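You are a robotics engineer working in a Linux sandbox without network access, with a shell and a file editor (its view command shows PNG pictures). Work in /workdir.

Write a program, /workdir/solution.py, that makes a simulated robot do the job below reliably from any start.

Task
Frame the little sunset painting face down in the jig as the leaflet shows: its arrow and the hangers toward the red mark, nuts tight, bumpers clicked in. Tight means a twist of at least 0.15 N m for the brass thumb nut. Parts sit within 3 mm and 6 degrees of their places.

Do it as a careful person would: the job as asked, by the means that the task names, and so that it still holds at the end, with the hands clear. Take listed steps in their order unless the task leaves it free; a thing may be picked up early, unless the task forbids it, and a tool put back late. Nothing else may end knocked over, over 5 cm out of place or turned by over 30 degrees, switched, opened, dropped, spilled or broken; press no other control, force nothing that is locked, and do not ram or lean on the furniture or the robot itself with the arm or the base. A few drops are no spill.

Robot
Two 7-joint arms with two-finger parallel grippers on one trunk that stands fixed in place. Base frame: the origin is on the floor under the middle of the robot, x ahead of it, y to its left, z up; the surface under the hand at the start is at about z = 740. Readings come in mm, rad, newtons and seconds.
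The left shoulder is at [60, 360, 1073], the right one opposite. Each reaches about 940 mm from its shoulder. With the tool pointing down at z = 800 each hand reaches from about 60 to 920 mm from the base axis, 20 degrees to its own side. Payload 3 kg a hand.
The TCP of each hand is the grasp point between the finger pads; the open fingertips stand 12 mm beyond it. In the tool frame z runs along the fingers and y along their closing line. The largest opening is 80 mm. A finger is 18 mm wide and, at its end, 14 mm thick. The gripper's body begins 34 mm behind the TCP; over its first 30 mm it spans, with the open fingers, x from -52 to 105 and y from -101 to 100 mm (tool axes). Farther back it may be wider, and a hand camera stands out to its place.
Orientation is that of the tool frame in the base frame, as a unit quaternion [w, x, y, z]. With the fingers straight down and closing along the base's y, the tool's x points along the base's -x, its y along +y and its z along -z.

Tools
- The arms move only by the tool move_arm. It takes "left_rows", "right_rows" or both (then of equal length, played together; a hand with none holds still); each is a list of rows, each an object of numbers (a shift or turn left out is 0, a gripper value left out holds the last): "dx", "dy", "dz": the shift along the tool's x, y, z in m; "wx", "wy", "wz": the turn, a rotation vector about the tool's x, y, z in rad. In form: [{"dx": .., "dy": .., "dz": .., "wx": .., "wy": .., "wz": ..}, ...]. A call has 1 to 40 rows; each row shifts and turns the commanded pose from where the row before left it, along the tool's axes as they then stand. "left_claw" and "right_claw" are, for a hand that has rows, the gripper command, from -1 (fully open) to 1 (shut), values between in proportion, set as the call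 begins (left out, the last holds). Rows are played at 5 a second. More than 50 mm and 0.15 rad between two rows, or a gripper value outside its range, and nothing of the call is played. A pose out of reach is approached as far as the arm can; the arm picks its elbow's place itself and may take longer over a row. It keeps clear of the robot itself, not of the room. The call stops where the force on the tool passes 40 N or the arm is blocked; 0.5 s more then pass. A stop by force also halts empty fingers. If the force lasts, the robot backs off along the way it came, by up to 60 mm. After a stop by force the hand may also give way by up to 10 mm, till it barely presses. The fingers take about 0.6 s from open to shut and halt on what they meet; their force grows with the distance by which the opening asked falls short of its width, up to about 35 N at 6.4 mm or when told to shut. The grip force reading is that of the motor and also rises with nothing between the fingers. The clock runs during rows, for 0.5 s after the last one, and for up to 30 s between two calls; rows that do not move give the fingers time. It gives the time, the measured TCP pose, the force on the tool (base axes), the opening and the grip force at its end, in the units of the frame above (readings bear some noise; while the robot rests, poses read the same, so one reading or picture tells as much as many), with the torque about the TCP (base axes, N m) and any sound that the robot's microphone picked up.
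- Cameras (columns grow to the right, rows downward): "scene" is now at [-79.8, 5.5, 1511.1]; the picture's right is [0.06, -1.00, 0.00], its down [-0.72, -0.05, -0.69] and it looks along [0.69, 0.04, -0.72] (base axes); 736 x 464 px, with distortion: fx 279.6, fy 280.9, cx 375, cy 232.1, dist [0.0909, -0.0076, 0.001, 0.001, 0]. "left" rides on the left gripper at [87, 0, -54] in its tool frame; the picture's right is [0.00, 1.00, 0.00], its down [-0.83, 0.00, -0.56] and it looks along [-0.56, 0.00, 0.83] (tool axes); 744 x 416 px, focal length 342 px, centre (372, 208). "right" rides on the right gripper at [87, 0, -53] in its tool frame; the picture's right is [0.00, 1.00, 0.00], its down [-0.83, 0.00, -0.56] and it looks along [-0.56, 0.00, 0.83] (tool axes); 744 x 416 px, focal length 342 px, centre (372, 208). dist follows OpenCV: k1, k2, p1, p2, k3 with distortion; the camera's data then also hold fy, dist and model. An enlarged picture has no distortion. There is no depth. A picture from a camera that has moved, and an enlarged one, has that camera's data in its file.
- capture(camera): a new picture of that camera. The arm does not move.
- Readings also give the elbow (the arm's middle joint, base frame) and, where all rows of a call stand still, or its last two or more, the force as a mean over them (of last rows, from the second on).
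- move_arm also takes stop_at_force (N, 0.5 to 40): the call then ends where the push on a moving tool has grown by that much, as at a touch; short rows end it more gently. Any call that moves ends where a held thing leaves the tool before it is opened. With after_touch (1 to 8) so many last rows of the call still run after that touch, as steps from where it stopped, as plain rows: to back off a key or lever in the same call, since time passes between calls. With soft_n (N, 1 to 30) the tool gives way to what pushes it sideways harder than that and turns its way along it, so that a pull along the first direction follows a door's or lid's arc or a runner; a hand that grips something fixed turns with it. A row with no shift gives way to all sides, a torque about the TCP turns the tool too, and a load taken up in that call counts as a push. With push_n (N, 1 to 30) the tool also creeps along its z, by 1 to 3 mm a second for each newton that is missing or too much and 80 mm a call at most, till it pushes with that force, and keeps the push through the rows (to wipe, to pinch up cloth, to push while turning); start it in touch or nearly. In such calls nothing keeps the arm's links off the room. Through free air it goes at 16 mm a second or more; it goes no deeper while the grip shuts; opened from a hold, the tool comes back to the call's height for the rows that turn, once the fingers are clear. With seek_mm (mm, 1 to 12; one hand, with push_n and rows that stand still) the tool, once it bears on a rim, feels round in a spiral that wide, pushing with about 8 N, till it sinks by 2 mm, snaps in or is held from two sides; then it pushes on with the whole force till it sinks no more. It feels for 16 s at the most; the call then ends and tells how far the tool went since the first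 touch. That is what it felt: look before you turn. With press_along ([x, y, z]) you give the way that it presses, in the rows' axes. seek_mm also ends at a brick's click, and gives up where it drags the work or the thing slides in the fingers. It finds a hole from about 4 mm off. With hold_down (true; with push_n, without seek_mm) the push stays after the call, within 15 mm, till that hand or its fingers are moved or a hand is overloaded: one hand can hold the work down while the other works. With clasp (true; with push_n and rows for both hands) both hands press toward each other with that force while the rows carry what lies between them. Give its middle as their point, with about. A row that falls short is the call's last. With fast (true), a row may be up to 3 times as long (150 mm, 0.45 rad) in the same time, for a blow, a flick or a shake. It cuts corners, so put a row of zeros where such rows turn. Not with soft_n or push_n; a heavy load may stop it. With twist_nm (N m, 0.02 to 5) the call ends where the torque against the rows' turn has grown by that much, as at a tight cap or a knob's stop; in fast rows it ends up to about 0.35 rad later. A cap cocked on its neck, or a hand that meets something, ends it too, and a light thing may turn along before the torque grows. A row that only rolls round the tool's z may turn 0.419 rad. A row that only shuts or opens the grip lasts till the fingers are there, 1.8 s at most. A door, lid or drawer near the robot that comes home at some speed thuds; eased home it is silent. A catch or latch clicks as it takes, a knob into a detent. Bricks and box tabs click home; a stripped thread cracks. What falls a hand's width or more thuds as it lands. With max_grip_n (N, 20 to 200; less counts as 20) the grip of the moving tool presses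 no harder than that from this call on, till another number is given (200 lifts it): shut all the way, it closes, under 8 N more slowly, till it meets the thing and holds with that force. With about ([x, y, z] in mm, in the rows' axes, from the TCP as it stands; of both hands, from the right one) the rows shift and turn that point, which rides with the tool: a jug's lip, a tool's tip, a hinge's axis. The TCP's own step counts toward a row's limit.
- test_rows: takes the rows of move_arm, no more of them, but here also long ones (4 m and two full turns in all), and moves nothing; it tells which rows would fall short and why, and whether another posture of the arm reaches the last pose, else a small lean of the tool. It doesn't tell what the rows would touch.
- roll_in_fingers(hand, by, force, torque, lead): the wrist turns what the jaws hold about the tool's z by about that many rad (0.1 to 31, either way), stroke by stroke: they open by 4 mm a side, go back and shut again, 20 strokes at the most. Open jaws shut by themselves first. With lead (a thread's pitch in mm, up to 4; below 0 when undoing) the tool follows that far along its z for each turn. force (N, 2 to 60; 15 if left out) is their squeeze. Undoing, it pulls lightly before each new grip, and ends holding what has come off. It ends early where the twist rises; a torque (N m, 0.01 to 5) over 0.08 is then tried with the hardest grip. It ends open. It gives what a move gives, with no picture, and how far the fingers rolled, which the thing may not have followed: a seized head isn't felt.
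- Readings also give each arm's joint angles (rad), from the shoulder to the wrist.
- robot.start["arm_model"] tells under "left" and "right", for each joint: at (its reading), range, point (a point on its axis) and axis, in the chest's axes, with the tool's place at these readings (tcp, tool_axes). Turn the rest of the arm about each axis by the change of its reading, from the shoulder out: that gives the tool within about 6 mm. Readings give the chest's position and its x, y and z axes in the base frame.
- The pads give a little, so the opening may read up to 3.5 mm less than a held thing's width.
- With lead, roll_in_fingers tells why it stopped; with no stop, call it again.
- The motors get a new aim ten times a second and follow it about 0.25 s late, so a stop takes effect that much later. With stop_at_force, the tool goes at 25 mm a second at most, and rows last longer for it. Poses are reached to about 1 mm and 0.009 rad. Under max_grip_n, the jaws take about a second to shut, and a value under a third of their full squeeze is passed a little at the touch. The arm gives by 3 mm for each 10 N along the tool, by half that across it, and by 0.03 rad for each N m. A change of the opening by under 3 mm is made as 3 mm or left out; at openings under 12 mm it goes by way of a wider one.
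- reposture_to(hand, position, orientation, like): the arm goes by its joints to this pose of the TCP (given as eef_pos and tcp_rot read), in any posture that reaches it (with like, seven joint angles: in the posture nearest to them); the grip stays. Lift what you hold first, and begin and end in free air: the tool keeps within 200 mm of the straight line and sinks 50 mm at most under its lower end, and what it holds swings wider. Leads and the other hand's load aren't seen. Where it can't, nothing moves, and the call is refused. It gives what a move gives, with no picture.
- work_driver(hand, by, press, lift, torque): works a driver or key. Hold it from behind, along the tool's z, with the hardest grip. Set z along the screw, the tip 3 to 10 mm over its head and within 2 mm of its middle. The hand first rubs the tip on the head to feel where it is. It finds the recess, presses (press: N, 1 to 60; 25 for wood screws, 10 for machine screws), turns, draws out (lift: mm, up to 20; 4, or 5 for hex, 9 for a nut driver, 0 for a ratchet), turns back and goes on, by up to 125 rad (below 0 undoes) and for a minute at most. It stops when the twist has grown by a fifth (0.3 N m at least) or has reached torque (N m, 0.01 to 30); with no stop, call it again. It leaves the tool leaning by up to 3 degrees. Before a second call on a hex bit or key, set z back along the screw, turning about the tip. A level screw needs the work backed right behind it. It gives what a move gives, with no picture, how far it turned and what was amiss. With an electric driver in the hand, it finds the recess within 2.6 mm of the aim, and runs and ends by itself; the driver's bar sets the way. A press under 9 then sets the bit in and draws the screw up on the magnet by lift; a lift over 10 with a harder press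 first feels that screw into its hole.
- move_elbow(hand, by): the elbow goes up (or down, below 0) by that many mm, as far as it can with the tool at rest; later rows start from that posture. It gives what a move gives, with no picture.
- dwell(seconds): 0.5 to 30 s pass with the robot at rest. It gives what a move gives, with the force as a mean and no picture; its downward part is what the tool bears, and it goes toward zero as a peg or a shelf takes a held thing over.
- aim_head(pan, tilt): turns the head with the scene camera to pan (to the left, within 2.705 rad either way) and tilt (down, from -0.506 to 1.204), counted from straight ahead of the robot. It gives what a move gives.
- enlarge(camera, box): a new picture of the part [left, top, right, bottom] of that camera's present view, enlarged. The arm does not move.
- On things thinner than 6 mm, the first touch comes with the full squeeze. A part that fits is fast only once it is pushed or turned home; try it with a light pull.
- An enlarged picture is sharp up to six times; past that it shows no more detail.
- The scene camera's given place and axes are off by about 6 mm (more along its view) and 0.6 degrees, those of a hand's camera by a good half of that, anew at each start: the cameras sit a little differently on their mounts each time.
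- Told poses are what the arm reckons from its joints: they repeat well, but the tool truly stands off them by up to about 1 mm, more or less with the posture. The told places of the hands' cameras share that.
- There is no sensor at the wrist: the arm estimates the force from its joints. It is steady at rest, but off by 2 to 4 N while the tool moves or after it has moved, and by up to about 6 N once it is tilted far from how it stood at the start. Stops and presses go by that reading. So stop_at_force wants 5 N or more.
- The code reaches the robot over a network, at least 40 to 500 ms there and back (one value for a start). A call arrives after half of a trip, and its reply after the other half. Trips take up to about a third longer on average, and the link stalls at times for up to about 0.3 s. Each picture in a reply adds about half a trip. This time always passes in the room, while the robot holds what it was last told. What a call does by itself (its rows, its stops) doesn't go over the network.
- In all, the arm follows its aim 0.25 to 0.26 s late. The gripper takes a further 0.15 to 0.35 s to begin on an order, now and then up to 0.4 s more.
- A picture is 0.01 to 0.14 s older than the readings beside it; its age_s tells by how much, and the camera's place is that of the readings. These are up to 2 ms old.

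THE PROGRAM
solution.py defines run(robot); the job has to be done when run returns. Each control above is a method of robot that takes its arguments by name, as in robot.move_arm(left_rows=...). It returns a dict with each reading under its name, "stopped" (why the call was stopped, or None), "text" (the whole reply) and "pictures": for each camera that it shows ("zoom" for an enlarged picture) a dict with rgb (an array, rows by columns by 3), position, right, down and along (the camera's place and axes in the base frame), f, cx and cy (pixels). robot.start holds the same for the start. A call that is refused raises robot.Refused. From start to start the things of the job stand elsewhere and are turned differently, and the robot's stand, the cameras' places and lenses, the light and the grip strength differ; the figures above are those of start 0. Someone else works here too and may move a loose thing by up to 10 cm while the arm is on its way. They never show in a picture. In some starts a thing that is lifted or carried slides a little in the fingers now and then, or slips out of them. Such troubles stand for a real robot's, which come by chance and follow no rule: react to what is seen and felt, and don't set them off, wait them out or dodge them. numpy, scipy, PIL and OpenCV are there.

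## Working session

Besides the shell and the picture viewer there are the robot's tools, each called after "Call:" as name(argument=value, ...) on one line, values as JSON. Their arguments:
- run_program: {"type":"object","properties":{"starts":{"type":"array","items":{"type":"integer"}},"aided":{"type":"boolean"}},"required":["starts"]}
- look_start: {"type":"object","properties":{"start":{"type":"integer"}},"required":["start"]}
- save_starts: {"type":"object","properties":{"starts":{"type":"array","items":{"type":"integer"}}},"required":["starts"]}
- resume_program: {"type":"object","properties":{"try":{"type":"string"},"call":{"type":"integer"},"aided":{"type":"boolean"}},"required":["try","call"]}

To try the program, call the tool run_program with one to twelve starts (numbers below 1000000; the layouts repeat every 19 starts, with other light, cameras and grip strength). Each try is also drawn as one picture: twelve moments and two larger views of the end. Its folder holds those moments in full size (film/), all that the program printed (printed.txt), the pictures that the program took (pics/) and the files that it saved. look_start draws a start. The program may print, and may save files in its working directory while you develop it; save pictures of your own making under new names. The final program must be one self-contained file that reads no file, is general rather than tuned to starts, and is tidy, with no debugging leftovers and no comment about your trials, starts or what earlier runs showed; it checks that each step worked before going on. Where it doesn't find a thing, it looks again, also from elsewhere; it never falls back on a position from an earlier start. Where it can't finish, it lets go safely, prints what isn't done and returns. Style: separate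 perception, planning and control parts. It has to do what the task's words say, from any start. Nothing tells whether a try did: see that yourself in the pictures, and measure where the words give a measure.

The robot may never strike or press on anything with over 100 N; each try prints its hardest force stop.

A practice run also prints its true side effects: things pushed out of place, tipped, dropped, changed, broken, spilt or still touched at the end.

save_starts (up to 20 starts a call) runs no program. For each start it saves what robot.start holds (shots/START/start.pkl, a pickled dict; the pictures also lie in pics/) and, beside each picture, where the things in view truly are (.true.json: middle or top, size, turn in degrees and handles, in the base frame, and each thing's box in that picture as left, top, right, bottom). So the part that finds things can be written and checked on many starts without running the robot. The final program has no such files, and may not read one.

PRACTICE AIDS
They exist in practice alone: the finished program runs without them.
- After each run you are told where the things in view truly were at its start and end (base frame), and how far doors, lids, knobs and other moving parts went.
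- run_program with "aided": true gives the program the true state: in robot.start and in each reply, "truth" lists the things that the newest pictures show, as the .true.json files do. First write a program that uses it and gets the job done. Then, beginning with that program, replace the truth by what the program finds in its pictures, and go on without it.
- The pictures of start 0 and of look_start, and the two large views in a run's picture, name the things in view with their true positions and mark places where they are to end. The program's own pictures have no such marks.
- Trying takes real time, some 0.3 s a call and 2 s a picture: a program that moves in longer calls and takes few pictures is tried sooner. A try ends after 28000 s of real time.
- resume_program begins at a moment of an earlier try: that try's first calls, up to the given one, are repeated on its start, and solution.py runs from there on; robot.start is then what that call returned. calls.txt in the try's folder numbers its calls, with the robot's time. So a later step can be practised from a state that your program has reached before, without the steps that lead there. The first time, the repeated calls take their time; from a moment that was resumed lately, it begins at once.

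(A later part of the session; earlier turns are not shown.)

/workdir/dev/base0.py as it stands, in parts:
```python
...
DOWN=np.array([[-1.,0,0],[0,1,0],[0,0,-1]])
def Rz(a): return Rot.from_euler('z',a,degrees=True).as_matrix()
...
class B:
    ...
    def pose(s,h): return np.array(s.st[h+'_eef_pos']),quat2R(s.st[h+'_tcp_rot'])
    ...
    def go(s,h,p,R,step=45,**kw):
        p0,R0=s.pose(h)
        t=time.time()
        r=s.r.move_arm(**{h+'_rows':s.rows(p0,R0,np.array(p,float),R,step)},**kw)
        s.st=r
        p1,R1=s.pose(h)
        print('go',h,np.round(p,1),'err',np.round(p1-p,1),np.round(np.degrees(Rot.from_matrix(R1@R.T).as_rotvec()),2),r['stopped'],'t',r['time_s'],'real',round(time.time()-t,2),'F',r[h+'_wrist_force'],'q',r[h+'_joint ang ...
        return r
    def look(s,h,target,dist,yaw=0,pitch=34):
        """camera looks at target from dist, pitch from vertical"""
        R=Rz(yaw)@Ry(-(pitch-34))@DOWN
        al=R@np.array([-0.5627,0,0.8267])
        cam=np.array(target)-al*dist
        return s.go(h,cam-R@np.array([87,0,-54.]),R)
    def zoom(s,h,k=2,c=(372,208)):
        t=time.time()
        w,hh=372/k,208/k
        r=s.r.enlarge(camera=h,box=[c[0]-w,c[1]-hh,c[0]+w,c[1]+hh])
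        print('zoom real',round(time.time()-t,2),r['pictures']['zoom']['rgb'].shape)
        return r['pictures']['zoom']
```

Call:
run_program(starts=[0])

```text
start 0: the program crashed; ended at 2 s after 1 calls; force stops 0; side effects: none; picture: runs/003_start0/film.png
truly, at the start (base frame, mm): hanger frame bar middle [761.0, 553.0, 760.0], turned -4.0 degrees; drilled frame bar middle [746.0, 415.0, 760.0], turned 2.0 degrees; short frame bar middle [646.0, 483.0, 760.0], turned 1.0 degrees; short frame bar middle [657.0, 680.0, 760.0], turned -160.0 degrees; yellow bow-tie peg middle [730.0, 28.0, 746.0], turned -102.0 degrees; white canvas clip middle [843.0, 225.0, 743.0], turned 60.0 degrees; yellow bow-tie peg middle [508.0, -43.0, 746.0], turned -2.0 degrees; white canvas clip middle [661.0, -86.0, 756.0], turned 61.0 degrees; yellow bow-tie peg middle [504.0, 87.0, 746.0], turned -48.0 degrees; white canvas clip middle [806.0, -2.0, 743.0], turned -48.0 degrees; yellow bow-tie peg middle [502.0, -201.0, 746.0], turned 83.0 degrees; white canvas clip middle [860.0, 91.0, 743.0], turned 56.0 degrees; little sunset painting middle [798.0, -96.0, 780.0], turned -86.0 degrees; brass thumb nut middle [542.0, 37.0, 745.0], turned -169.0 degrees; brass thumb nut middle [530.0, -124.0, 753.0], turned -139.0 degrees; brass thumb nut middle [858.0, -230.0, 745.0], turned 33.0 degrees
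truly, at the end (base frame, mm): hanger frame bar middle [761.0, 553.0, 760.0], turned -4.0 degrees; drilled frame bar middle [746.0, 415.0, 760.0], turned 2.0 degrees; short frame bar middle [646.0, 483.0, 760.0], turned 1.0 degrees; short frame bar middle [657.0, 680.0, 760.0], turned -160.0 degrees; yellow bow-tie peg middle [730.0, 28.0, 746.0], turned -102.0 degrees; white canvas clip middle [843.0, 225.0, 743.0], turned 60.0 degrees; yellow bow-tie peg middle [508.0, -43.0, 746.0], turned -2.0 degrees; white canvas clip middle [661.0, -86.0, 756.0], turned 61.0 degrees; yellow bow-tie peg middle [504.0, 87.0, 746.0], turned -48.0 degrees; white canvas clip middle [806.0, -2.0, 743.0], turned -48.0 degrees; yellow bow-tie peg middle [502.0, -201.0, 746.0], turned 83.0 degrees; white canvas clip middle [860.0, 91.0, 743.0], turned 56.0 degrees; little sunset painting middle [798.0, -96.0, 780.0], turned -86.0 degrees; brass thumb nut middle [542.0, 37.0, 745.0], turned -169.0 degrees; brass thumb nut middle [530.0, -124.0, 753.0], turned -139.0 degrees; brass thumb nut middle [858.0, -230.0, 745.0], turned 33.0 degrees
go left [727.4 415.  935.5] err [-0.7  1.   0.7] [-0.36  0.25 -0.07] None t 2.0 real 0.83 F [-1.7, -2.9, 2.4] q [-0.077, 0.661, -0.003, 1.415, -0.014, 1.314, -0.077]
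time_s: 2.0
left_eef_pos: [726.7, 416.0, 936.2]
left_tcp_rot: [-0.124, 0.001, 0.992, -0.003]
left_wrist_force: [-1.7, -2.9, 2.4]
left_ft_torque: [0.29, -0.35, 0.05]
left_grip_width: 79.9
left_finger_force: 0.0
left_joint angles: [-0.077, 0.661, -0.003, 1.415, -0.014, 1.314, -0.077]
left_elbow: [318.1, 380.0, 1272.0]
right_eef_pos: [517.9, -137.0, 1026.0]
right_tcp_rot: [0.001, 0.0, 1.0, 0.0]
right_wrist_force: [0.1, 0.2, 1.6]
right_ft_torque: [-0.25, 0.05, 0.2]
right_grip_width: 79.9
right_finger_force: 0.1
right_joint angles: [0.356, -0.061, 0.098, 2.265, 0.007, 0.935, 0.449]
right_elbow: [116.0, -330.9, 1392.9]
left joints allow a turn about the tool's z of: [3.84, -2.269]
chest position: [-0.2, -0.3, 1072.9]
chest axes: [[1.0, 0.0, 0.0002], [0.0, 1.0, 0.0001], [-0.0002, -0.0001, 1.0]]
head pan, tilt: [0.065, 0.806]
dict_keys(['stopped', 'text', 'time_s', 'left_eef_pos', 'left_tcp_rot', 'left_wrist_force', 'left_ft_torque', 'left_grip_width', 'left_finger_force', 'left_joint angles', 'left_elbow', 'right_eef_pos', 'right_tcp_rot', 'right_wrist_force', 'right_ft_torque', 'right_grip_width', 'right_finger_force', 'right_joint angles', 'right_elbow', "left joints allow a turn about the tool's z of", 'chest position', 'chest axes', 'head pan, tilt', 'pictures'])
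<class 'dict'> []
Traceback (most recent call last):
  File "solution.py", line 45, in run
    print({k:v for k,v in r['pictures']['left'].items() if k!='rgb'})
                          ~~~~~~~~~~~~~^^^^^^^^
KeyError: 'left'
```

```bash
cd /workdir; cat dev/base0.py > solution.py; cat >> solution.py <<'E'
def run(robot):
    b=B(robot)
    r=b.look('left',[746,415,765],260,0,20)
    z=b.zoom('left',1.5)
    print({k:v for k,v in z.items() if k!='rgb'})
    b.look('left',[761,553,765],260,0,20)
    b.zoom('left',1.5)
    b.look('left',[761,553,765],250,80,45)
    b.zoom('left',1.5)
    b.look('left',[746,415,765],350,0,30)
    b.look('left',[746,415,765],250,-80,45)
    b.zoom('left',1.5)
    b.look('left',[600,515,765],400,0,20)
    b.look('right',[960,140,880],330,0,65)
    b.zoom('right',1.0)
E
```

```text
(no output)
```

Call:
run_program(starts=[0])

```text
start 0: the program ran to its end; ended at 18 s after 12 calls; force stops 0; side effects: none; picture: runs/004_start0/film.png
truly, at the start (base frame, mm): hanger frame bar middle [761.0, 553.0, 760.0], turned -4.0 degrees; drilled frame bar middle [746.0, 415.0, 760.0], turned 2.0 degrees; short frame bar middle [646.0, 483.0, 760.0], turned 1.0 degrees; short frame bar middle [657.0, 680.0, 760.0], turned -160.0 degrees; yellow bow-tie peg middle [730.0, 28.0, 746.0], turned -102.0 degrees; white canvas clip middle [843.0, 225.0, 743.0], turned 60.0 degrees; yellow bow-tie peg middle [508.0, -43.0, 746.0], turned -2.0 degrees; white canvas clip middle [661.0, -86.0, 756.0], turned 61.0 degrees; yellow bow-tie peg middle [504.0, 87.0, 746.0], turned -48.0 degrees; white canvas clip middle [806.0, -2.0, 743.0], turned -48.0 degrees; yellow bow-tie peg middle [502.0, -201.0, 746.0], turned 83.0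 degrees; white canvas clip middle [860.0, 91.0, 743.0], turned 56.0 degrees; little sunset painting middle [798.0, -96.0, 780.0], turned -86.0 degrees; brass thumb nut middle [542.0, 37.0, 745.0], turned -169.0 degrees; brass thumb nut middle [530.0, -124.0, 753.0], turned -139.0 degrees; brass thumb nut middle [858.0, -230.0, 745.0], turned 33.0 degrees
truly, at the end (base frame, mm): hanger frame bar middle [761.0, 553.0, 760.0], turned -4.0 degrees; drilled frame bar middle [746.0, 415.0, 760.0], turned 2.0 degrees; short frame bar middle [646.0, 483.0, 760.0], turned 1.0 degrees; short frame bar middle [657.0, 680.0, 760.0], turned -160.0 degrees; yellow bow-tie peg middle [730.0, 28.0, 746.0], turned -102.0 degrees; white canvas clip middle [843.0, 225.0, 743.0], turned 60.0 degrees; yellow bow-tie peg middle [508.0, -43.0, 746.0], turned -2.0 degrees; white canvas clip middle [661.0, -86.0, 756.0], turned 61.0 degrees; yellow bow-tie peg middle [504.0, 87.0, 746.0], turned -48.0 degrees; white canvas clip middle [806.0, -2.0, 743.0], turned -48.0 degrees; yellow bow-tie peg middle [502.0, -201.0, 746.0], turned 83.0 degrees; white canvas clip middle [860.0, 91.0, 743.0], turned 56.0 degrees; little sunset painting middle [798.0, -96.0, 780.0], turned -86.0 degrees; brass thumb nut middle [542.0, 37.0, 745.0], turned -169.0 degrees; brass thumb nut middle [530.0, -124.0, 753.0], turned -139.0 degrees; brass thumb nut middle [502.0, 147.0, 745.0], turned -34.0 degrees
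go left [727.4 415.  935.5] err [-0.7  1.   0.7] [-0.36  0.25 -0.07] None t 2.0 real 0.79 F [-1.7, -2.9, 2.4] q [-0.077, 0.661, -0.003, 1.415, -0.014, 1.314, -0.077]
zoom real 0.45 (416, 744, 3)
{'position': array([ 655.5,  416. , 1008.9]), 'right': array([ 0.0015,  1.    , -0.0054]), 'down': array([9.400e-01, 5.000e-04, 3.411e-01]), 'along': array([ 0.3411, -0.0056, -0.94  ]), 'f': 512.1, 'cx': 372.0, 'cy': 208.0, 'age_s': 0.101}
go left [742.4 553.  935.5] err [-0.2  0.   0.9] [ 0.13 -0.33  0.1 ] None t 3.5 real 0.56 F [0.1, -1.7, 0.1] q [-0.225, 0.806, -0.054, 1.168, -0.024, 1.4, -0.258]
zoom real 0.39 (416, 744, 3)
go left [746.8 472.4 904.6] err [-0.1  0.2 -0.5] [0.09 0.12 0.23] None t 6.5 real 1.13 F [-0.9, -1.5, 2.7] q [0.168, 0.639, -0.347, 1.655, 0.024, 0.824, 1.274]
zoom real 0.69 (416, 744, 3)
go left [ 652.7  415.  1007.4] err [ 0.3  0.  -0.3] [ 0.33  0.01 -0.47] None t 9.5 real 1.32 F [-2.4, -0.4, 0.2] q [-0.01, 0.241, -0.084, 1.909, 0.009, 1.061, -0.105]
go left [731.8 495.6 904.6] err [-0.4 -0.1  0.4] [-0.41 -0.03  0.19] None t 12.4 real 1.28 F [-0.9, 0.2, 1.1] q [-0.367, 0.611, 0.15, 1.641, 0.143, 0.915, -1.723]
zoom real 0.61 (416, 744, 3)
go left [ 533.   515.  1066.9] err [-0.8 -1.2 -0.2] [ 0.26 -0.11  0.2 ] None t 15.3 real 1.23 F [0.0, -1.5, 2.2] q [-0.204, -0.01, -0.084, 2.056, -0.075, 1.33, -0.26]
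go right [ 762.7  140.  1016.7] err [ 0.4  0.7 -0.1] [-0.06  0.15  0.22] None t 17.9 real 1.16 F [0.7, -0.1, 0.8] q [0.656, 0.963, 0.028, 0.871, -0.44, 0.916, 0.864]
zoom real 0.67 (416, 744, 3)
```

```bash
cd /workdir; cat > dev/mont.py <<'E'
import sys,cv2,numpy as np
def mont(files,out,cols=2,scale=1.0,rot=False):
    ims=[cv2.imread(f) if isinstance(f,str) else f for f in files]
    if rot: ims=[i[::-1,::-1] for i in ims]
    ims=[cv2.resize(i,None,fx=scale,fy=scale,interpolation=cv2.INTER_AREA if scale<1 else cv2.INTER_CUBIC) for i in ims]
    h=max(i.shape[0] for i in ims);w=max(i.shape[1] for i in ims)
    rows=-(-len(ims)//cols)
    o=np.zeros((rows*h,cols*w,3),np.uint8)
    for k,i in enumerate(ims):
        o[k//cols*h:k//cols*h+i.shape[0],k%cols*w:k%cols*w+i.shape[1]]=i
    cv2.imwrite(out,o)
if __name__=='__main__':
    mont(sys.argv[4:],sys.argv[1],int(sys.argv[2]),abs(float(sys.argv[3])),float(sys.argv[3])<0)
E
python3 dev/mont.py pics/m.png 2 -1 runs/004_start0/pics/00[1-4]_zoom.png;  python3 dev/mont.py pics/m2.png 1 -2 runs/004_start0/pics/005_zoom.png
```

```text
[ WARN:0@0.005] global loadsave.cpp:275 findDecoder imread_('runs/004_start0/pics/005_zoom.png'): can't open/read file: check file path/integrity
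Traceback (most recent call last):
  File "/workdir/dev/mont.py", line 13, in <module>
    mont(sys.argv[4:],sys.argv[1],int(sys.argv[2]),abs(float(sys.argv[3])),float(sys.argv[3])<0)
    ~~~~^^^^^^^^^^^^^^^^^^^^^^^^^^^^^^^^^^^^^^^^^^^^^^^^^^^^^^^^^^^^^^^^^^^^^^^^^^^^^^^^^^^^^^^^
  File "/workdir/dev/mont.py", line 4, in mont
    if rot: ims=[i[::-1,::-1] for i in ims]
                 ~^^^^^^^^^^^
TypeError: 'NoneType' object is not subscriptable
```

View /workdir/pics/m.png

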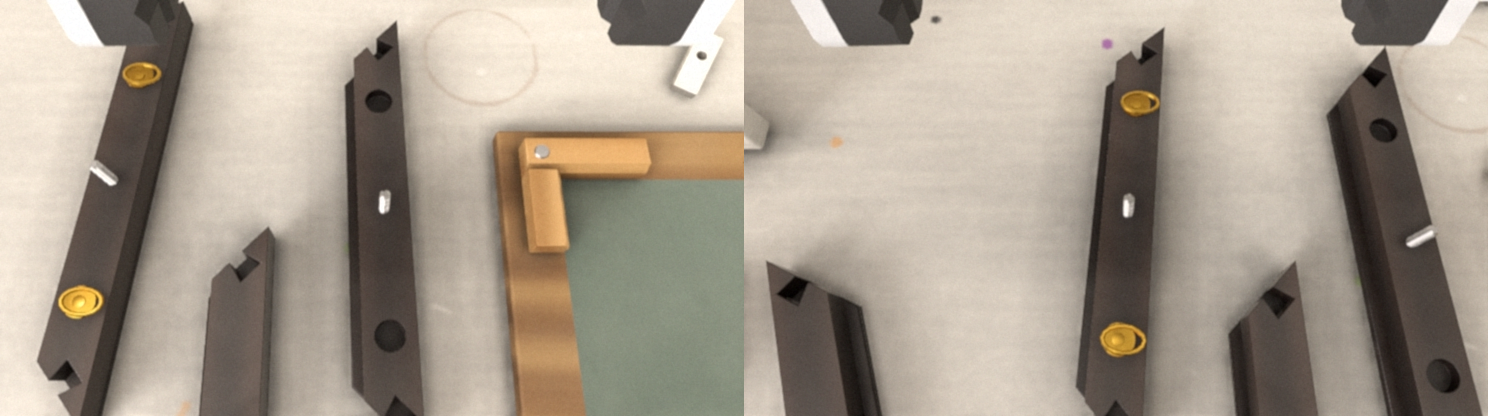

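View /workdir/pics/m2.png

```text
The path /workdir/pics/m2.png does not exist. Please provide a valid path.
```

```bash
cd /workdir; ls runs/004_start0/pics; python3 dev/mont.py pics/m.png 2 -1 runs/004_start0/pics/00[5-9]_zoom.png;  python3 dev/mont.py pics/m2.png 1 -2 runs/004_start0/pics/012_zoom.png
```

```text
000_left.json
000_left.png
000_right.json
000_right.png
000_scene.json
000_scene.png
002_zoom.json
002_zoom.png
004_zoom.json
004_zoom.png
007_zoom.json
007_zoom.png
011_zoom.json
011_zoom.png
015_zoom.json
015_zoom.png[ WARN:0@0.006] global loadsave.cpp:275 findDecoder imread_('runs/004_start0/pics/012_zoom.png'): can't open/read file: check file path/integrity
Traceback (most recent call last):
  File "/workdir/dev/mont.py", line 13, in <module>
    mont(sys.argv[4:],sys.argv[1],int(sys.argv[2]),abs(float(sys.argv[3])),float(sys.argv[3])<0)
    ~~~~^^^^^^^^^^^^^^^^^^^^^^^^^^^^^^^^^^^^^^^^^^^^^^^^^^^^^^^^^^^^^^^^^^^^^^^^^^^^^^^^^^^^^^^^
  File "/workdir/dev/mont.py", line 4, in mont
    if rot: ims=[i[::-1,::-1] for i in ims]
                 ~^^^^^^^^^^^
TypeError: 'NoneType' object is not subscriptable
```

View /workdir/pics/m.png

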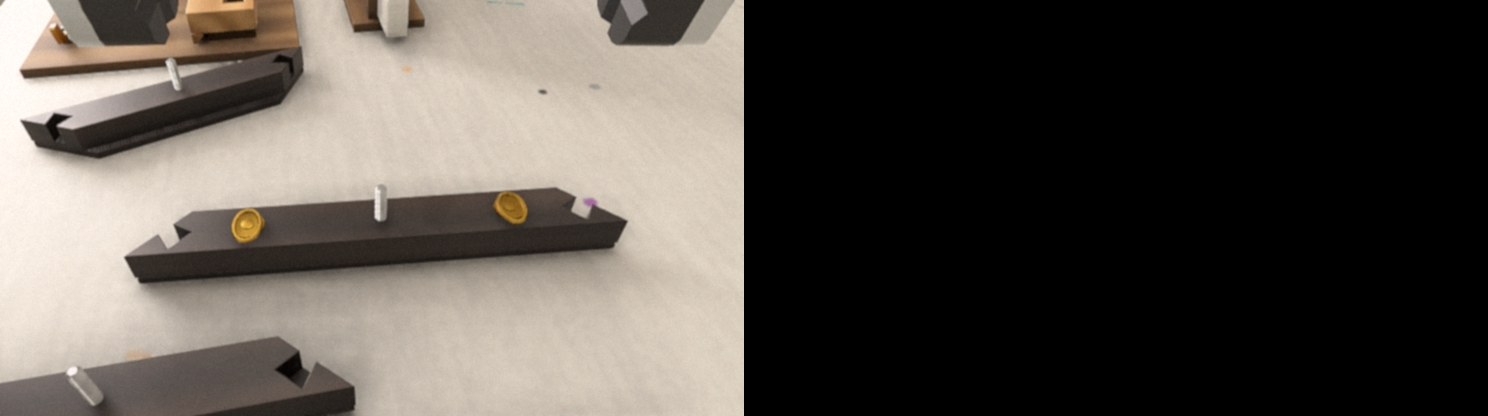

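View /workdir/pics/m2.png

```text
The path /workdir/pics/m2.png does not exist. Please provide a valid path.
```

```bash
cd /workdir; cat runs/004_start0/calls.txt; python3 dev/mont.py pics/m.png 1 -1.5 runs/004_start0/pics/011_zoom.png;  python3 dev/mont.py pics/m2.png 1 -2 runs/004_start0/pics/015_zoom.png
```

```text
1 2.0 s move_arm
2 2.1 s enlarge
3 3.5 s move_arm
4 3.6 s enlarge
5 6.5 s move_arm
6 6.6 s enlarge
7 9.5 s move_arm
8 12.4 s move_arm
9 12.5 s enlarge
10 15.3 s move_arm
11 17.9 s move_arm
12 18.0 s enlarge
```

View /workdir/pics/m.png

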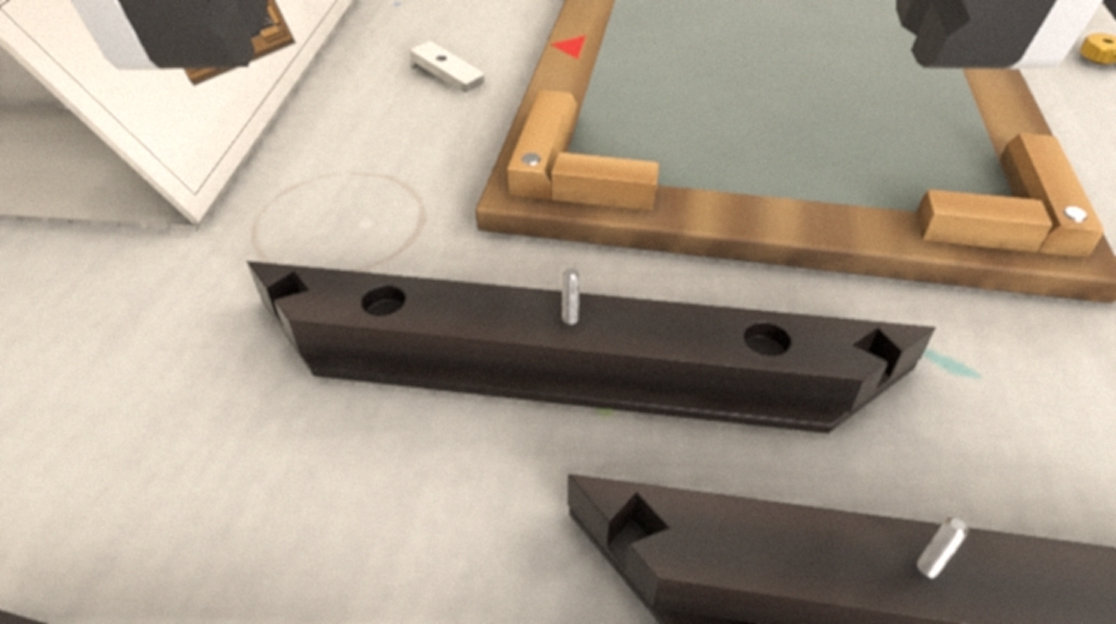

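View /workdir/pics/m2.png

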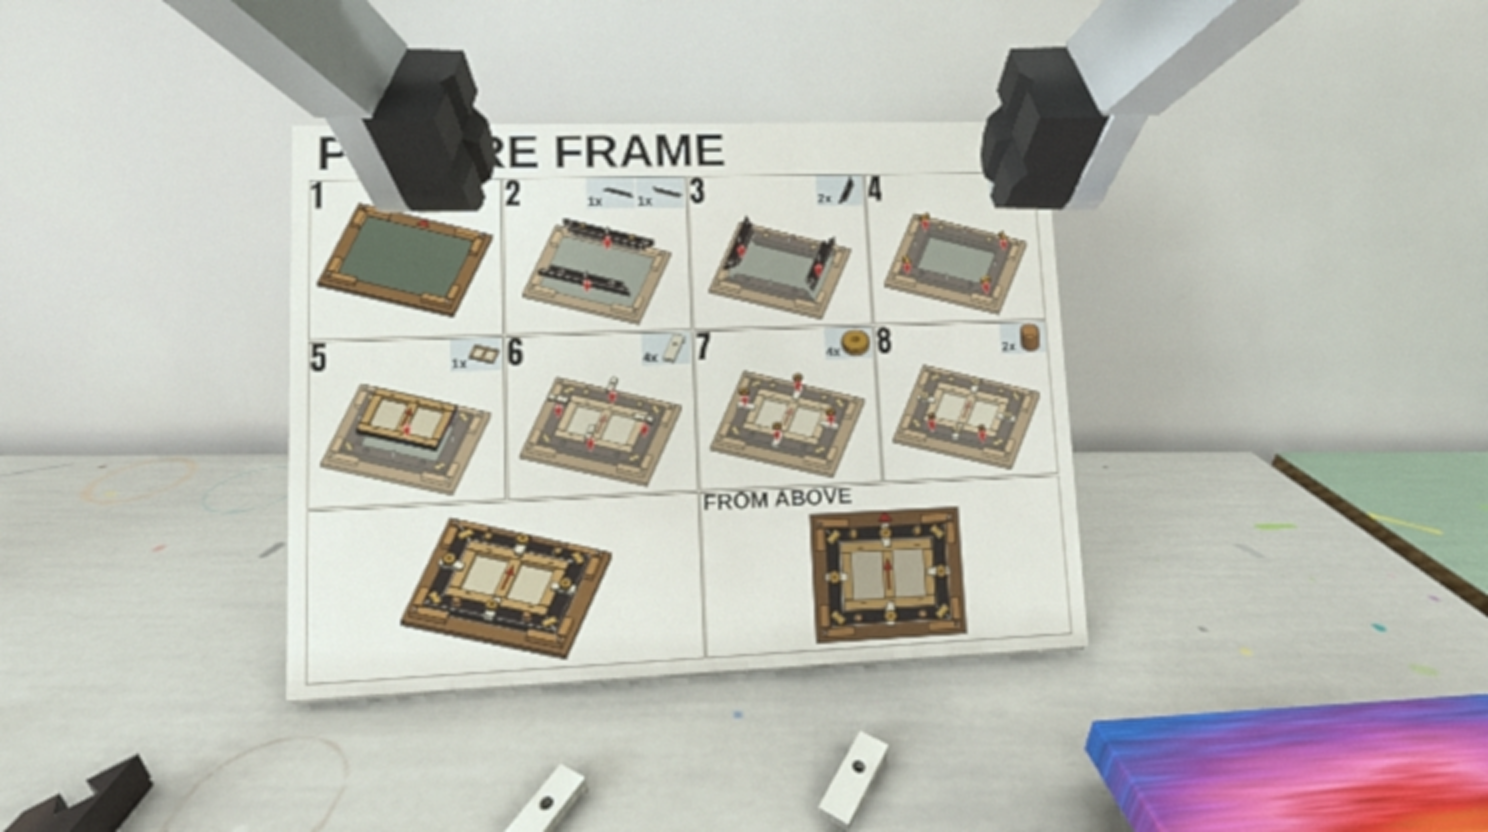

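```bash
cd /workdir; cat >> dev/base0.py <<'E'
    def zoom_at(s,h,P,k,name):
        p,R=s.pose(h)
        c=p+R@np.array([87,0,-54.]); v=np.array(P)-c
        al=R@np.array([-0.5627,0,0.8267]); ri=R@np.array([0,1.,0]); dn=R@np.array([-0.8267,0,-0.5627])
        u=372+341.5*(v@ri)/(v@al); w=208+341.5*(v@dn)/(v@al)
        u=np.clip(u,372/k,744-372/k); w=np.clip(w,208/k,416-208/k)
        z=s.zoom(h,k,(float(u),float(w)))
        s.save(z,name); return z
    def save(s,z,name):
        import cv2
        cv2.imwrite(name+'.png',z['rgb'][:,:,::-1]); pickle.dump(dict(z,pose={k:v for k,v in s.st.items() if k not in('pictures','text')}),open(name+'.pkl','wb'))
E
cat dev/base0.py > solution.py; cat >> solution.py <<'E'
def run(robot):
    b=B(robot)
    b.go('left',[500,500,1050],DOWN)
    b.look('right',[960,140,880],330,0,65)
    b.save(b.zoom('right',6,(372-70,416-288)),'L_above')
    b.save(b.zoom('right',6,(372+120,416-295)),'L_iso')
    b.save(b.zoom('right',4,(372+125,416-215)),'L_56')
    b.save(b.zoom('right',4,(372-65,416-210)),'L_78')
    b.go('right',[600,100,1000],DOWN)
    b.look('right',[843,225,745],170,0,34)
    b.zoom_at('right',[843,225,745],4,'clipA')
    b.go('right',[600,100,950],DOWN)
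    b.look('right',[508,-43,745],170,0,50)
    b.zoom_at('right',[508,-43,745],4,'pegA')
    b.zoom_at('right',[505,10,745],4,'bumpA')
    b.zoom_at('right',[542,37,745],4,'nutA')
    b.zoom_at('right',[661,-86,756],4,'clipB')
    b.look('right',[740,-96,770],250,0,65)
    b.zoom_at('right',[780,-96,770],2,'paint')
    b.look('right',[670,170,752],330,0,15)
    b.zoom_at('right',[670,170,752],1.3,'jig')
E
```

```text
(no output)
```

Call:
run_program(starts=[0])

```text
start 0: the program ran to its end; ended at 19 s after 19 calls; force stops 0; side effects: none; picture: runs/005_start0/film.png
truly, at the start (base frame, mm): hanger frame bar middle [761.0, 553.0, 760.0], turned -4.0 degrees; drilled frame bar middle [746.0, 415.0, 760.0], turned 2.0 degrees; short frame bar middle [646.0, 483.0, 760.0], turned 1.0 degrees; short frame bar middle [657.0, 680.0, 760.0], turned -160.0 degrees; yellow bow-tie peg middle [730.0, 28.0, 746.0], turned -102.0 degrees; white canvas clip middle [843.0, 225.0, 743.0], turned 60.0 degrees; yellow bow-tie peg middle [508.0, -43.0, 746.0], turned -2.0 degrees; white canvas clip middle [661.0, -86.0, 756.0], turned 61.0 degrees; yellow bow-tie peg middle [504.0, 87.0, 746.0], turned -48.0 degrees; white canvas clip middle [806.0, -2.0, 743.0], turned -48.0 degrees; yellow bow-tie peg middle [502.0, -201.0, 746.0], turned 83.0 degrees; white canvas clip middle [860.0, 91.0, 743.0], turned 56.0 degrees; little sunset painting middle [798.0, -96.0, 780.0], turned -86.0 degrees; brass thumb nut middle [542.0, 37.0, 745.0], turned -169.0 degrees; brass thumb nut middle [530.0, -124.0, 753.0], turned -139.0 degrees; brass thumb nut middle [858.0, -230.0, 745.0], turned 33.0 degrees
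truly, at the end (base frame, mm): hanger frame bar middle [761.0, 553.0, 760.0], turned -4.0 degrees; drilled frame bar middle [746.0, 415.0, 760.0], turned 2.0 degrees; short frame bar middle [646.0, 483.0, 760.0], turned 1.0 degrees; short frame bar middle [657.0, 680.0, 760.0], turned -160.0 degrees; yellow bow-tie peg middle [730.0, 28.0, 746.0], turned -102.0 degrees; white canvas clip middle [843.0, 225.0, 743.0], turned 60.0 degrees; yellow bow-tie peg middle [508.0, -43.0, 746.0], turned -2.0 degrees; white canvas clip middle [661.0, -86.0, 756.0], turned 61.0 degrees; yellow bow-tie peg middle [504.0, 87.0, 746.0], turned -48.0 degrees; white canvas clip middle [806.0, -2.0, 743.0], turned -48.0 degrees; yellow bow-tie peg middle [502.0, -201.0, 746.0], turned 83.0 degrees; white canvas clip middle [860.0, 91.0, 743.0], turned 56.0 degrees; little sunset painting middle [798.0, -96.0, 780.0], turned -86.0 degrees; brass thumb nut middle [542.0, 37.0, 745.0], turned -169.0 degrees; brass thumb nut middle [530.0, -124.0, 753.0], turned -139.0 degrees; brass thumb nut middle [858.0, -230.0, 745.0], turned 33.0 degrees
go left [ 500  500 1050] err [-0.9  0.3  0.8] [-0.11  0.11 -0.11] None t 1.6 real 0.73 F [0.0, -2.5, 1.4] q [-0.145, -0.236, -0.161, 2.384, -0.042, 0.993, -0.279]
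go right [ 762.7  140.  1016.7] err [ 0.4 -0.6  1.6] [ 0.03  0.15 -0.11] None t 4.8 real 1.26 F [0.1, 0.9, -0.3] q [0.656, 0.956, 0.024, 0.88, -0.44, 0.911, 0.871]
zoom real 0.6 (416, 744, 3)
zoom real 0.98 (416, 744, 3)
zoom real 0.68 (416, 744, 3)
zoom real 0.68 (416, 744, 3)
go right [ 600  100 1000] err [ 0.8 -0.4 -0.7] [-0.11 -0.34  0.  ] None t 6.8 real 0.67 F [0.8, -0.5, 1.7] q [0.536, 0.574, 0.218, 1.449, -0.136, 1.129, 0.778]
go right [834.3 225.  831.5] err [-149.3  -79.   105.5] [-0.11 -0.11  0.  ] None t 9.1 real 1.0 F [0.3, 0.1, 1.9] q [0.635, 1.223, 0.171, 0.461, -0.164, 1.463, 0.712]
zoom real 0.62 (416, 744, 3)
go right [600 100 950] err [ 0.3  0.7 -1.1] [0.11 0.11 0.  ] None t 11.6 real 0.98 F [-1.0, 0.8, 2.2] q [0.623, 0.621, 0.105, 1.492, -0.07, 1.033, 0.744]
go right [475.8 -43.  825.8] err [0.1 0.1 0.3] [ 0.36 -0.1  -0.07] None t 13.4 real 1.03 F [0.7, 1.0, 1.8] q [0.838, 0.354, -0.216, 2.423, -0.552, 0.168, 1.182]
zoom real 0.58 (416, 744, 3)
zoom real 0.58 (416, 744, 3)
zoom real 0.52 (416, 744, 3)
zoom real 0.77 (416, 744, 3)
go right [615.4 -96.  873.2] err [ 0.3  0.6 -0.1] [-0.17  0.04  0.19] None t 16.2 real 0.98 F [-0.1, -0.1, -0.1] q [0.888, 0.464, -0.511, 2.222, -0.759, 0.028, 1.229]
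zoom real 0.69 (416, 744, 3)
go right [647.9 170.  991. ] err [ -5.1 -38.6 -17. ] [-0.23 -7.29  0.04] None t 18.9 real 1.3 F [0.2, -0.8, 1.3] q [0.621, 1.093, 0.131, 0.578, 0.012, 1.634, 0.691]
zoom real 0.81 (416, 744, 3)
```

```bash
cd /workdir; ls runs/005_start0 .; cd runs/005_start0; python3 ../../dev/mont.py ../../pics/m.png 2 -1 L_above.png L_iso.png L_56.png L_78.png;  python3 ../../dev/mont.py ../../pics/m2.png 2 -1 pegA.png bumpA.png nutA.png clipB.png paint.png jig.png
```

```text
.:
dev
pics
runs
shots
solution.py
start0
survey.py
survey.txt

runs/005_start0:
L_56.pkl
L_56.png
L_78.pkl
L_78.png
L_above.pkl
L_above.png
L_iso.pkl
L_iso.png
bumpA.pkl
bumpA.png
calls.txt
clipA.pkl
clipA.png
clipB.pkl
clipB.png
film
film.png
jig.pkl
jig.png
nutA.pkl
nutA.png
paint.pkl
paint.png
pegA.pkl
pegA.png
pics
printed.txt
solution.py
```

View /workdir/pics/m.png

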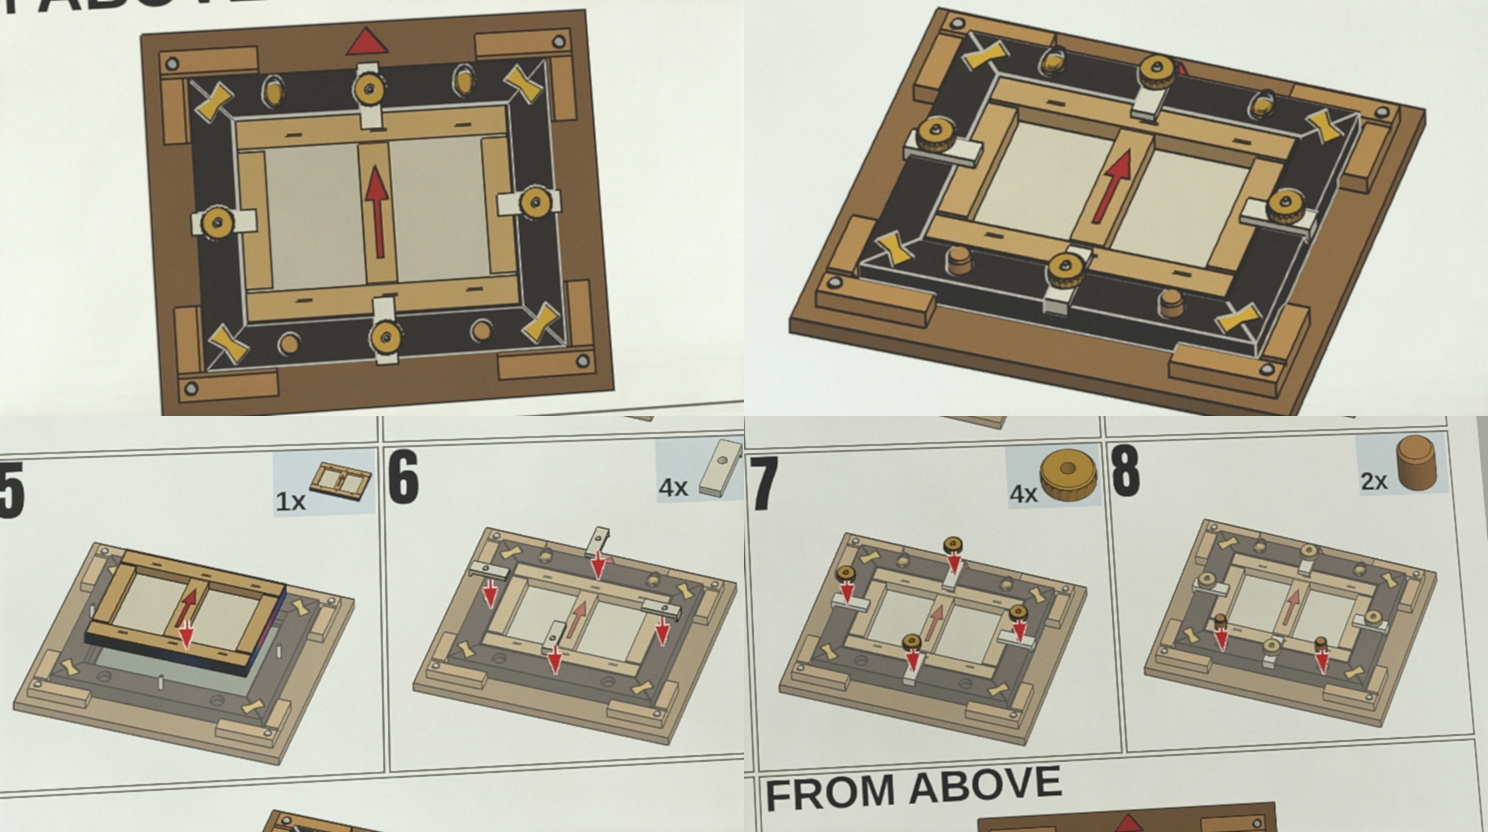

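View /workdir/pics/m2.png

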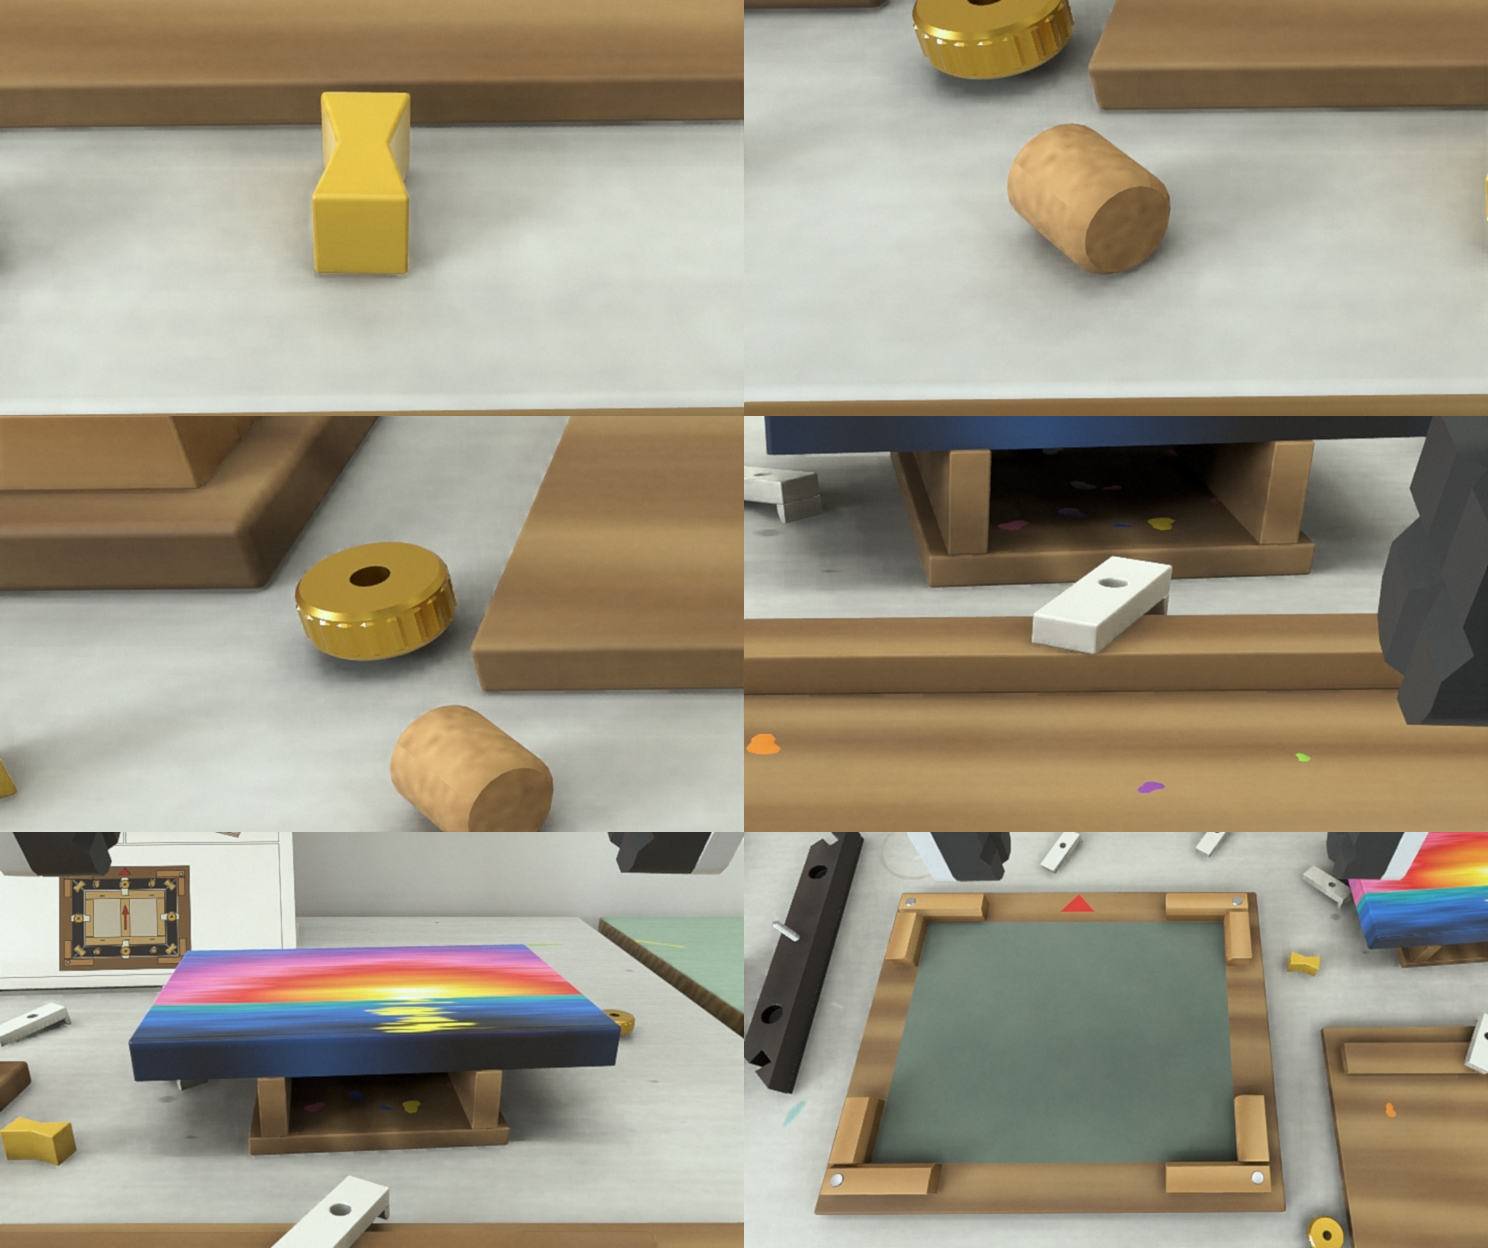

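```bash
cd /workdir; cat dev/base0.py > solution.py; cat >> solution.py <<'E'
def run(robot):
    b=B(robot)
    h='left'
    b.go(h,[600,300,900],DOWN)
    def mv(rows,**kw):
        p0,R0=b.pose(h); t=b.st['time_s']
        b.st=robot.move_arm(left_rows=rows,**kw); p,R=b.pose(h)
        print(len(rows),rows[0],kw,'->',p,np.round(p-p0,2),np.round(np.degrees(Rot.from_matrix(R@DOWN.T).as_rotvec()),2),'dt',round(b.st['time_s']-t,1),b.st['left_wrist_force'],b.st['left_grip_width'],b.st['left_finger_force'])
    for i in range(3): mv([{'dx':0}])
    mv([{'dx':0}]*8)
    for i in range(6): mv([{'dx':0.0003}])
    for i in range(6): mv([{'dx':-0.0003}])
    for i in range(4): mv([{'dy':0.001}])
    for i in range(4): mv([{'dy':-0.001}])
    for i in range(3): mv([{'dz':0.005}])
    for i in range(3): mv([{'dz':-0.005}])
    for i in range(3): mv([{'wz':0.003}])
    for i in range(3): mv([{'wx':0.003}])
    b.save(robot.capture(camera=h)['pictures'][h],'f_open')
    mv([{'dx':0}]*3,left_claw=0.5)
    b.save(b.zoom(h,3,(372,346)),'f_half')
    mv([{'dx':0}]*3,left_claw=1)
    b.save(b.zoom(h,3,(372,346)),'f_shut')
    mv([{'dx':0}]*3,left_claw=0)
    print(robot.test_rows(left_rows=[{'dx':-0.4}])['text'])
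    print(robot.test_rows(left_rows=[{'wz':3.0}]))
    print(robot.test_rows(left_rows=[{'wz':-3.0}]))
    print(robot.test_rows(left_rows=[{'dx':-0.1},{'dy':-0.3}]))
    b.go('left',[600,100,950],DOWN)
    b.look('right',[600,100,950],260,90,88)
    b.zoom_at('right',[600,100,985],1.3,'h_side')
    b.zoom_at('right',[600,100,965],4,'h_side2')
    b.go('left',[600,100,950],Rz(-90)@DOWN)
    b.zoom_at('right',[600,100,985],1.3,'h_front')
    b.zoom_at('right',[600,100,965],4,'h_front2')
E
```

```text
(no output)
```

Call:
run_program(starts=[19])

```text
start 19: the program ran to its end; ended at 59 s after 54 calls; force stops 0; side effects: none; picture: runs/006_start19/film.png
truly, at the start (base frame, mm): hanger frame bar middle [761.0, 553.0, 760.0], turned -4.0 degrees; drilled frame bar middle [746.0, 415.0, 760.0], turned 2.0 degrees; short frame bar middle [646.0, 483.0, 760.0], turned 1.0 degrees; short frame bar middle [657.0, 680.0, 760.0], turned -160.0 degrees; yellow bow-tie peg middle [730.0, 28.0, 746.0], turned -102.0 degrees; white canvas clip middle [843.0, 225.0, 743.0], turned 60.0 degrees; yellow bow-tie peg middle [508.0, -43.0, 746.0], turned -2.0 degrees; white canvas clip middle [661.0, -86.0, 756.0], turned 61.0 degrees; yellow bow-tie peg middle [504.0, 87.0, 746.0], turned -48.0 degrees; white canvas clip middle [806.0, -2.0, 743.0], turned -48.0 degrees; yellow bow-tie peg middle [502.0, -201.0, 746.0], turned 83.0 degrees; white canvas clip middle [860.0, 91.0, 743.0], turned 56.0 degrees; little sunset painting middle [798.0, -96.0, 780.0], turned -86.0 degrees; brass thumb nut middle [542.0, 37.0, 745.0], turned -169.0 degrees; brass thumb nut middle [530.0, -124.0, 753.0], turned -139.0 degrees; brass thumb nut middle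 [858.0, -230.0, 745.0], turned 33.0 degrees
truly, at the end (base frame, mm): hanger frame bar middle [761.0, 553.0, 760.0], turned -4.0 degrees; drilled frame bar middle [746.0, 415.0, 760.0], turned 2.0 degrees; short frame bar middle [646.0, 483.0, 760.0], turned 1.0 degrees; short frame bar middle [657.0, 680.0, 760.0], turned -160.0 degrees; yellow bow-tie peg middle [730.0, 28.0, 746.0], turned -102.0 degrees; white canvas clip middle [843.0, 225.0, 743.0], turned 60.0 degrees; yellow bow-tie peg middle [508.0, -43.0, 746.0], turned -2.0 degrees; white canvas clip middle [661.0, -86.0, 756.0], turned 61.0 degrees; yellow bow-tie peg middle [504.0, 87.0, 746.0], turned -48.0 degrees; white canvas clip middle [806.0, -2.0, 743.0], turned -48.0 degrees; yellow bow-tie peg middle [502.0, -201.0, 746.0], turned 83.0 degrees; white canvas clip middle [860.0, 91.0, 743.0], turned 56.0 degrees; little sunset painting middle [798.0, -96.0, 780.0], turned -86.0 degrees; brass thumb nut middle [542.0, 37.0, 745.0], turned -169.0 degrees; brass thumb nut middle [530.0, -124.0, 753.0], turned -139.0 degrees; brass thumb nut middle [502.0, 147.0, 745.0], turned -34.0 degrees
.] dt 1.0 [1.1, -0.9, 0.7] 80.0 0.1
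1 {'dz': -0.005} {} -> [599.9 300.1 899.8] [0.  0.1 4.9] [0. 0. 0.] dt 1.0 [0.9, -0.6, 1.1] 80.0 0.0
1 {'wz': 0.003} {} -> [599.8 300.1 899.7] [-0.1  0.  -0.1] [0. 0. 0.] dt 1.0 [0.9, -0.6, 1.3] 80.0 0.0
1 {'wz': 0.003} {} -> [599.8 300.1 899.7] [0. 0. 0.] [ 0.    0.   -0.46] dt 1.0 [0.9, -0.4, 1.2] 80.0 0.0
1 {'wz': 0.003} {} -> [599.8 300.1 899.7] [0. 0. 0.] [ 0.    0.   -0.46] dt 1.1 [0.9, -0.4, 1.2] 80.0 0.0
1 {'wx': 0.003} {} -> [599.8 300.1 899.7] [0. 0. 0.] [ 0.    0.   -0.46] dt 1.0 [0.8, -0.4, 1.2] 80.0 0.0
1 {'wx': 0.003} {} -> [599.8 300.1 899.7] [0. 0. 0.] [-0.46  0.   -0.46] dt 1.2 [0.5, -0.7, 1.3] 80.0 0.0
1 {'wx': 0.003} {} -> [599.8 300.2 899.8] [0.  0.1 0.1] [-0.46  0.   -0.46] dt 1.0 [0.5, -0.7, 1.3] 80.0 0.0
3 {'dx': 0} {'left_claw': 0.5} -> [599.8 300.2 899.8] [0. 0. 0.] [-0.46  0.   -0.46] dt 2.6 [0.5, -0.7, 1.4] 20.5 0.1
zoom real 0.49 (416, 744, 3)
3 {'dx': 0} {'left_claw': 1} -> [599.8 300.2 899.8] [0. 0. 0.] [-0.46  0.   -0.46] dt 2.4 [0.5, -0.7, 1.4] 0.0 28.8
zoom real 0.41 (416, 744, 3)
3 {'dx': 0} {'left_claw': 0} -> [599.8 300.2 899.8] [0. 0. 0.] [-0.46  0.   -0.46] dt 2.3 [0.4, -0.7, 1.4] 40.0 0.1
left hand would fall short: row 1 (row 1: the arm is stretched; short by 136.0 mm and 0.0 rad; no clear posture reaches the last pose from here)
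{'stopped': None, 'text': 'every row is in reach', 'every row is in reach': '', 'pictures': {}}
{'stopped': None, 'text': 'left hand would fall short: row 1 (row 1: joint 2, 7 at its end (1 is at the shoulder); short by 2.0 mm and 0.209 rad; another posture of the arm reaches the last pose)', 'left hand would fall short': 'row 1 (row 1: joint 2, 7 at its end (1 is at the shoulder); short by 2.0 mm and 0.209 rad; another posture of the arm reaches the last pose)', 'pictures': {}}
{'stopped': None, 'text': 'every row is in reach', 'every row is in reach': '', 'pictures': {}}
go left [600 100 950] err [ 0.  -0.7  0.9] [ 0.    0.   -0.11] None t 50.1 real 0.64 F [-0.1, 1.1, -0.7] q [0.257, 0.298, 0.202, 2.005, -0.08, 0.845, 0.503]
go right [600.  -65.1 996.6] err [-0.3  0.7  0.9] [-0.   -0.22  0.07] None t 53.5 real 1.14 F [-1.5, 3.1, 1.3] q [-0.11, 0.26, 0.464, 2.101, 1.166, 0.848, -2.094]
zoom real 0.99 (416, 744, 3)
zoom real 0.55 (416, 744, 3)
go left [600 100 950] err [-0.3 -0.6 -1. ] [ 0.08  0.24 -0.16] None t 57.7 real 1.12 F [1.0, -0.1, 0.6] q [0.066, 0.321, 0.403, 2.004, -0.166, 0.852, -1.012]
zoom real 0.47 (416, 744, 3)
zoom real 0.43 (416, 744, 3)
```

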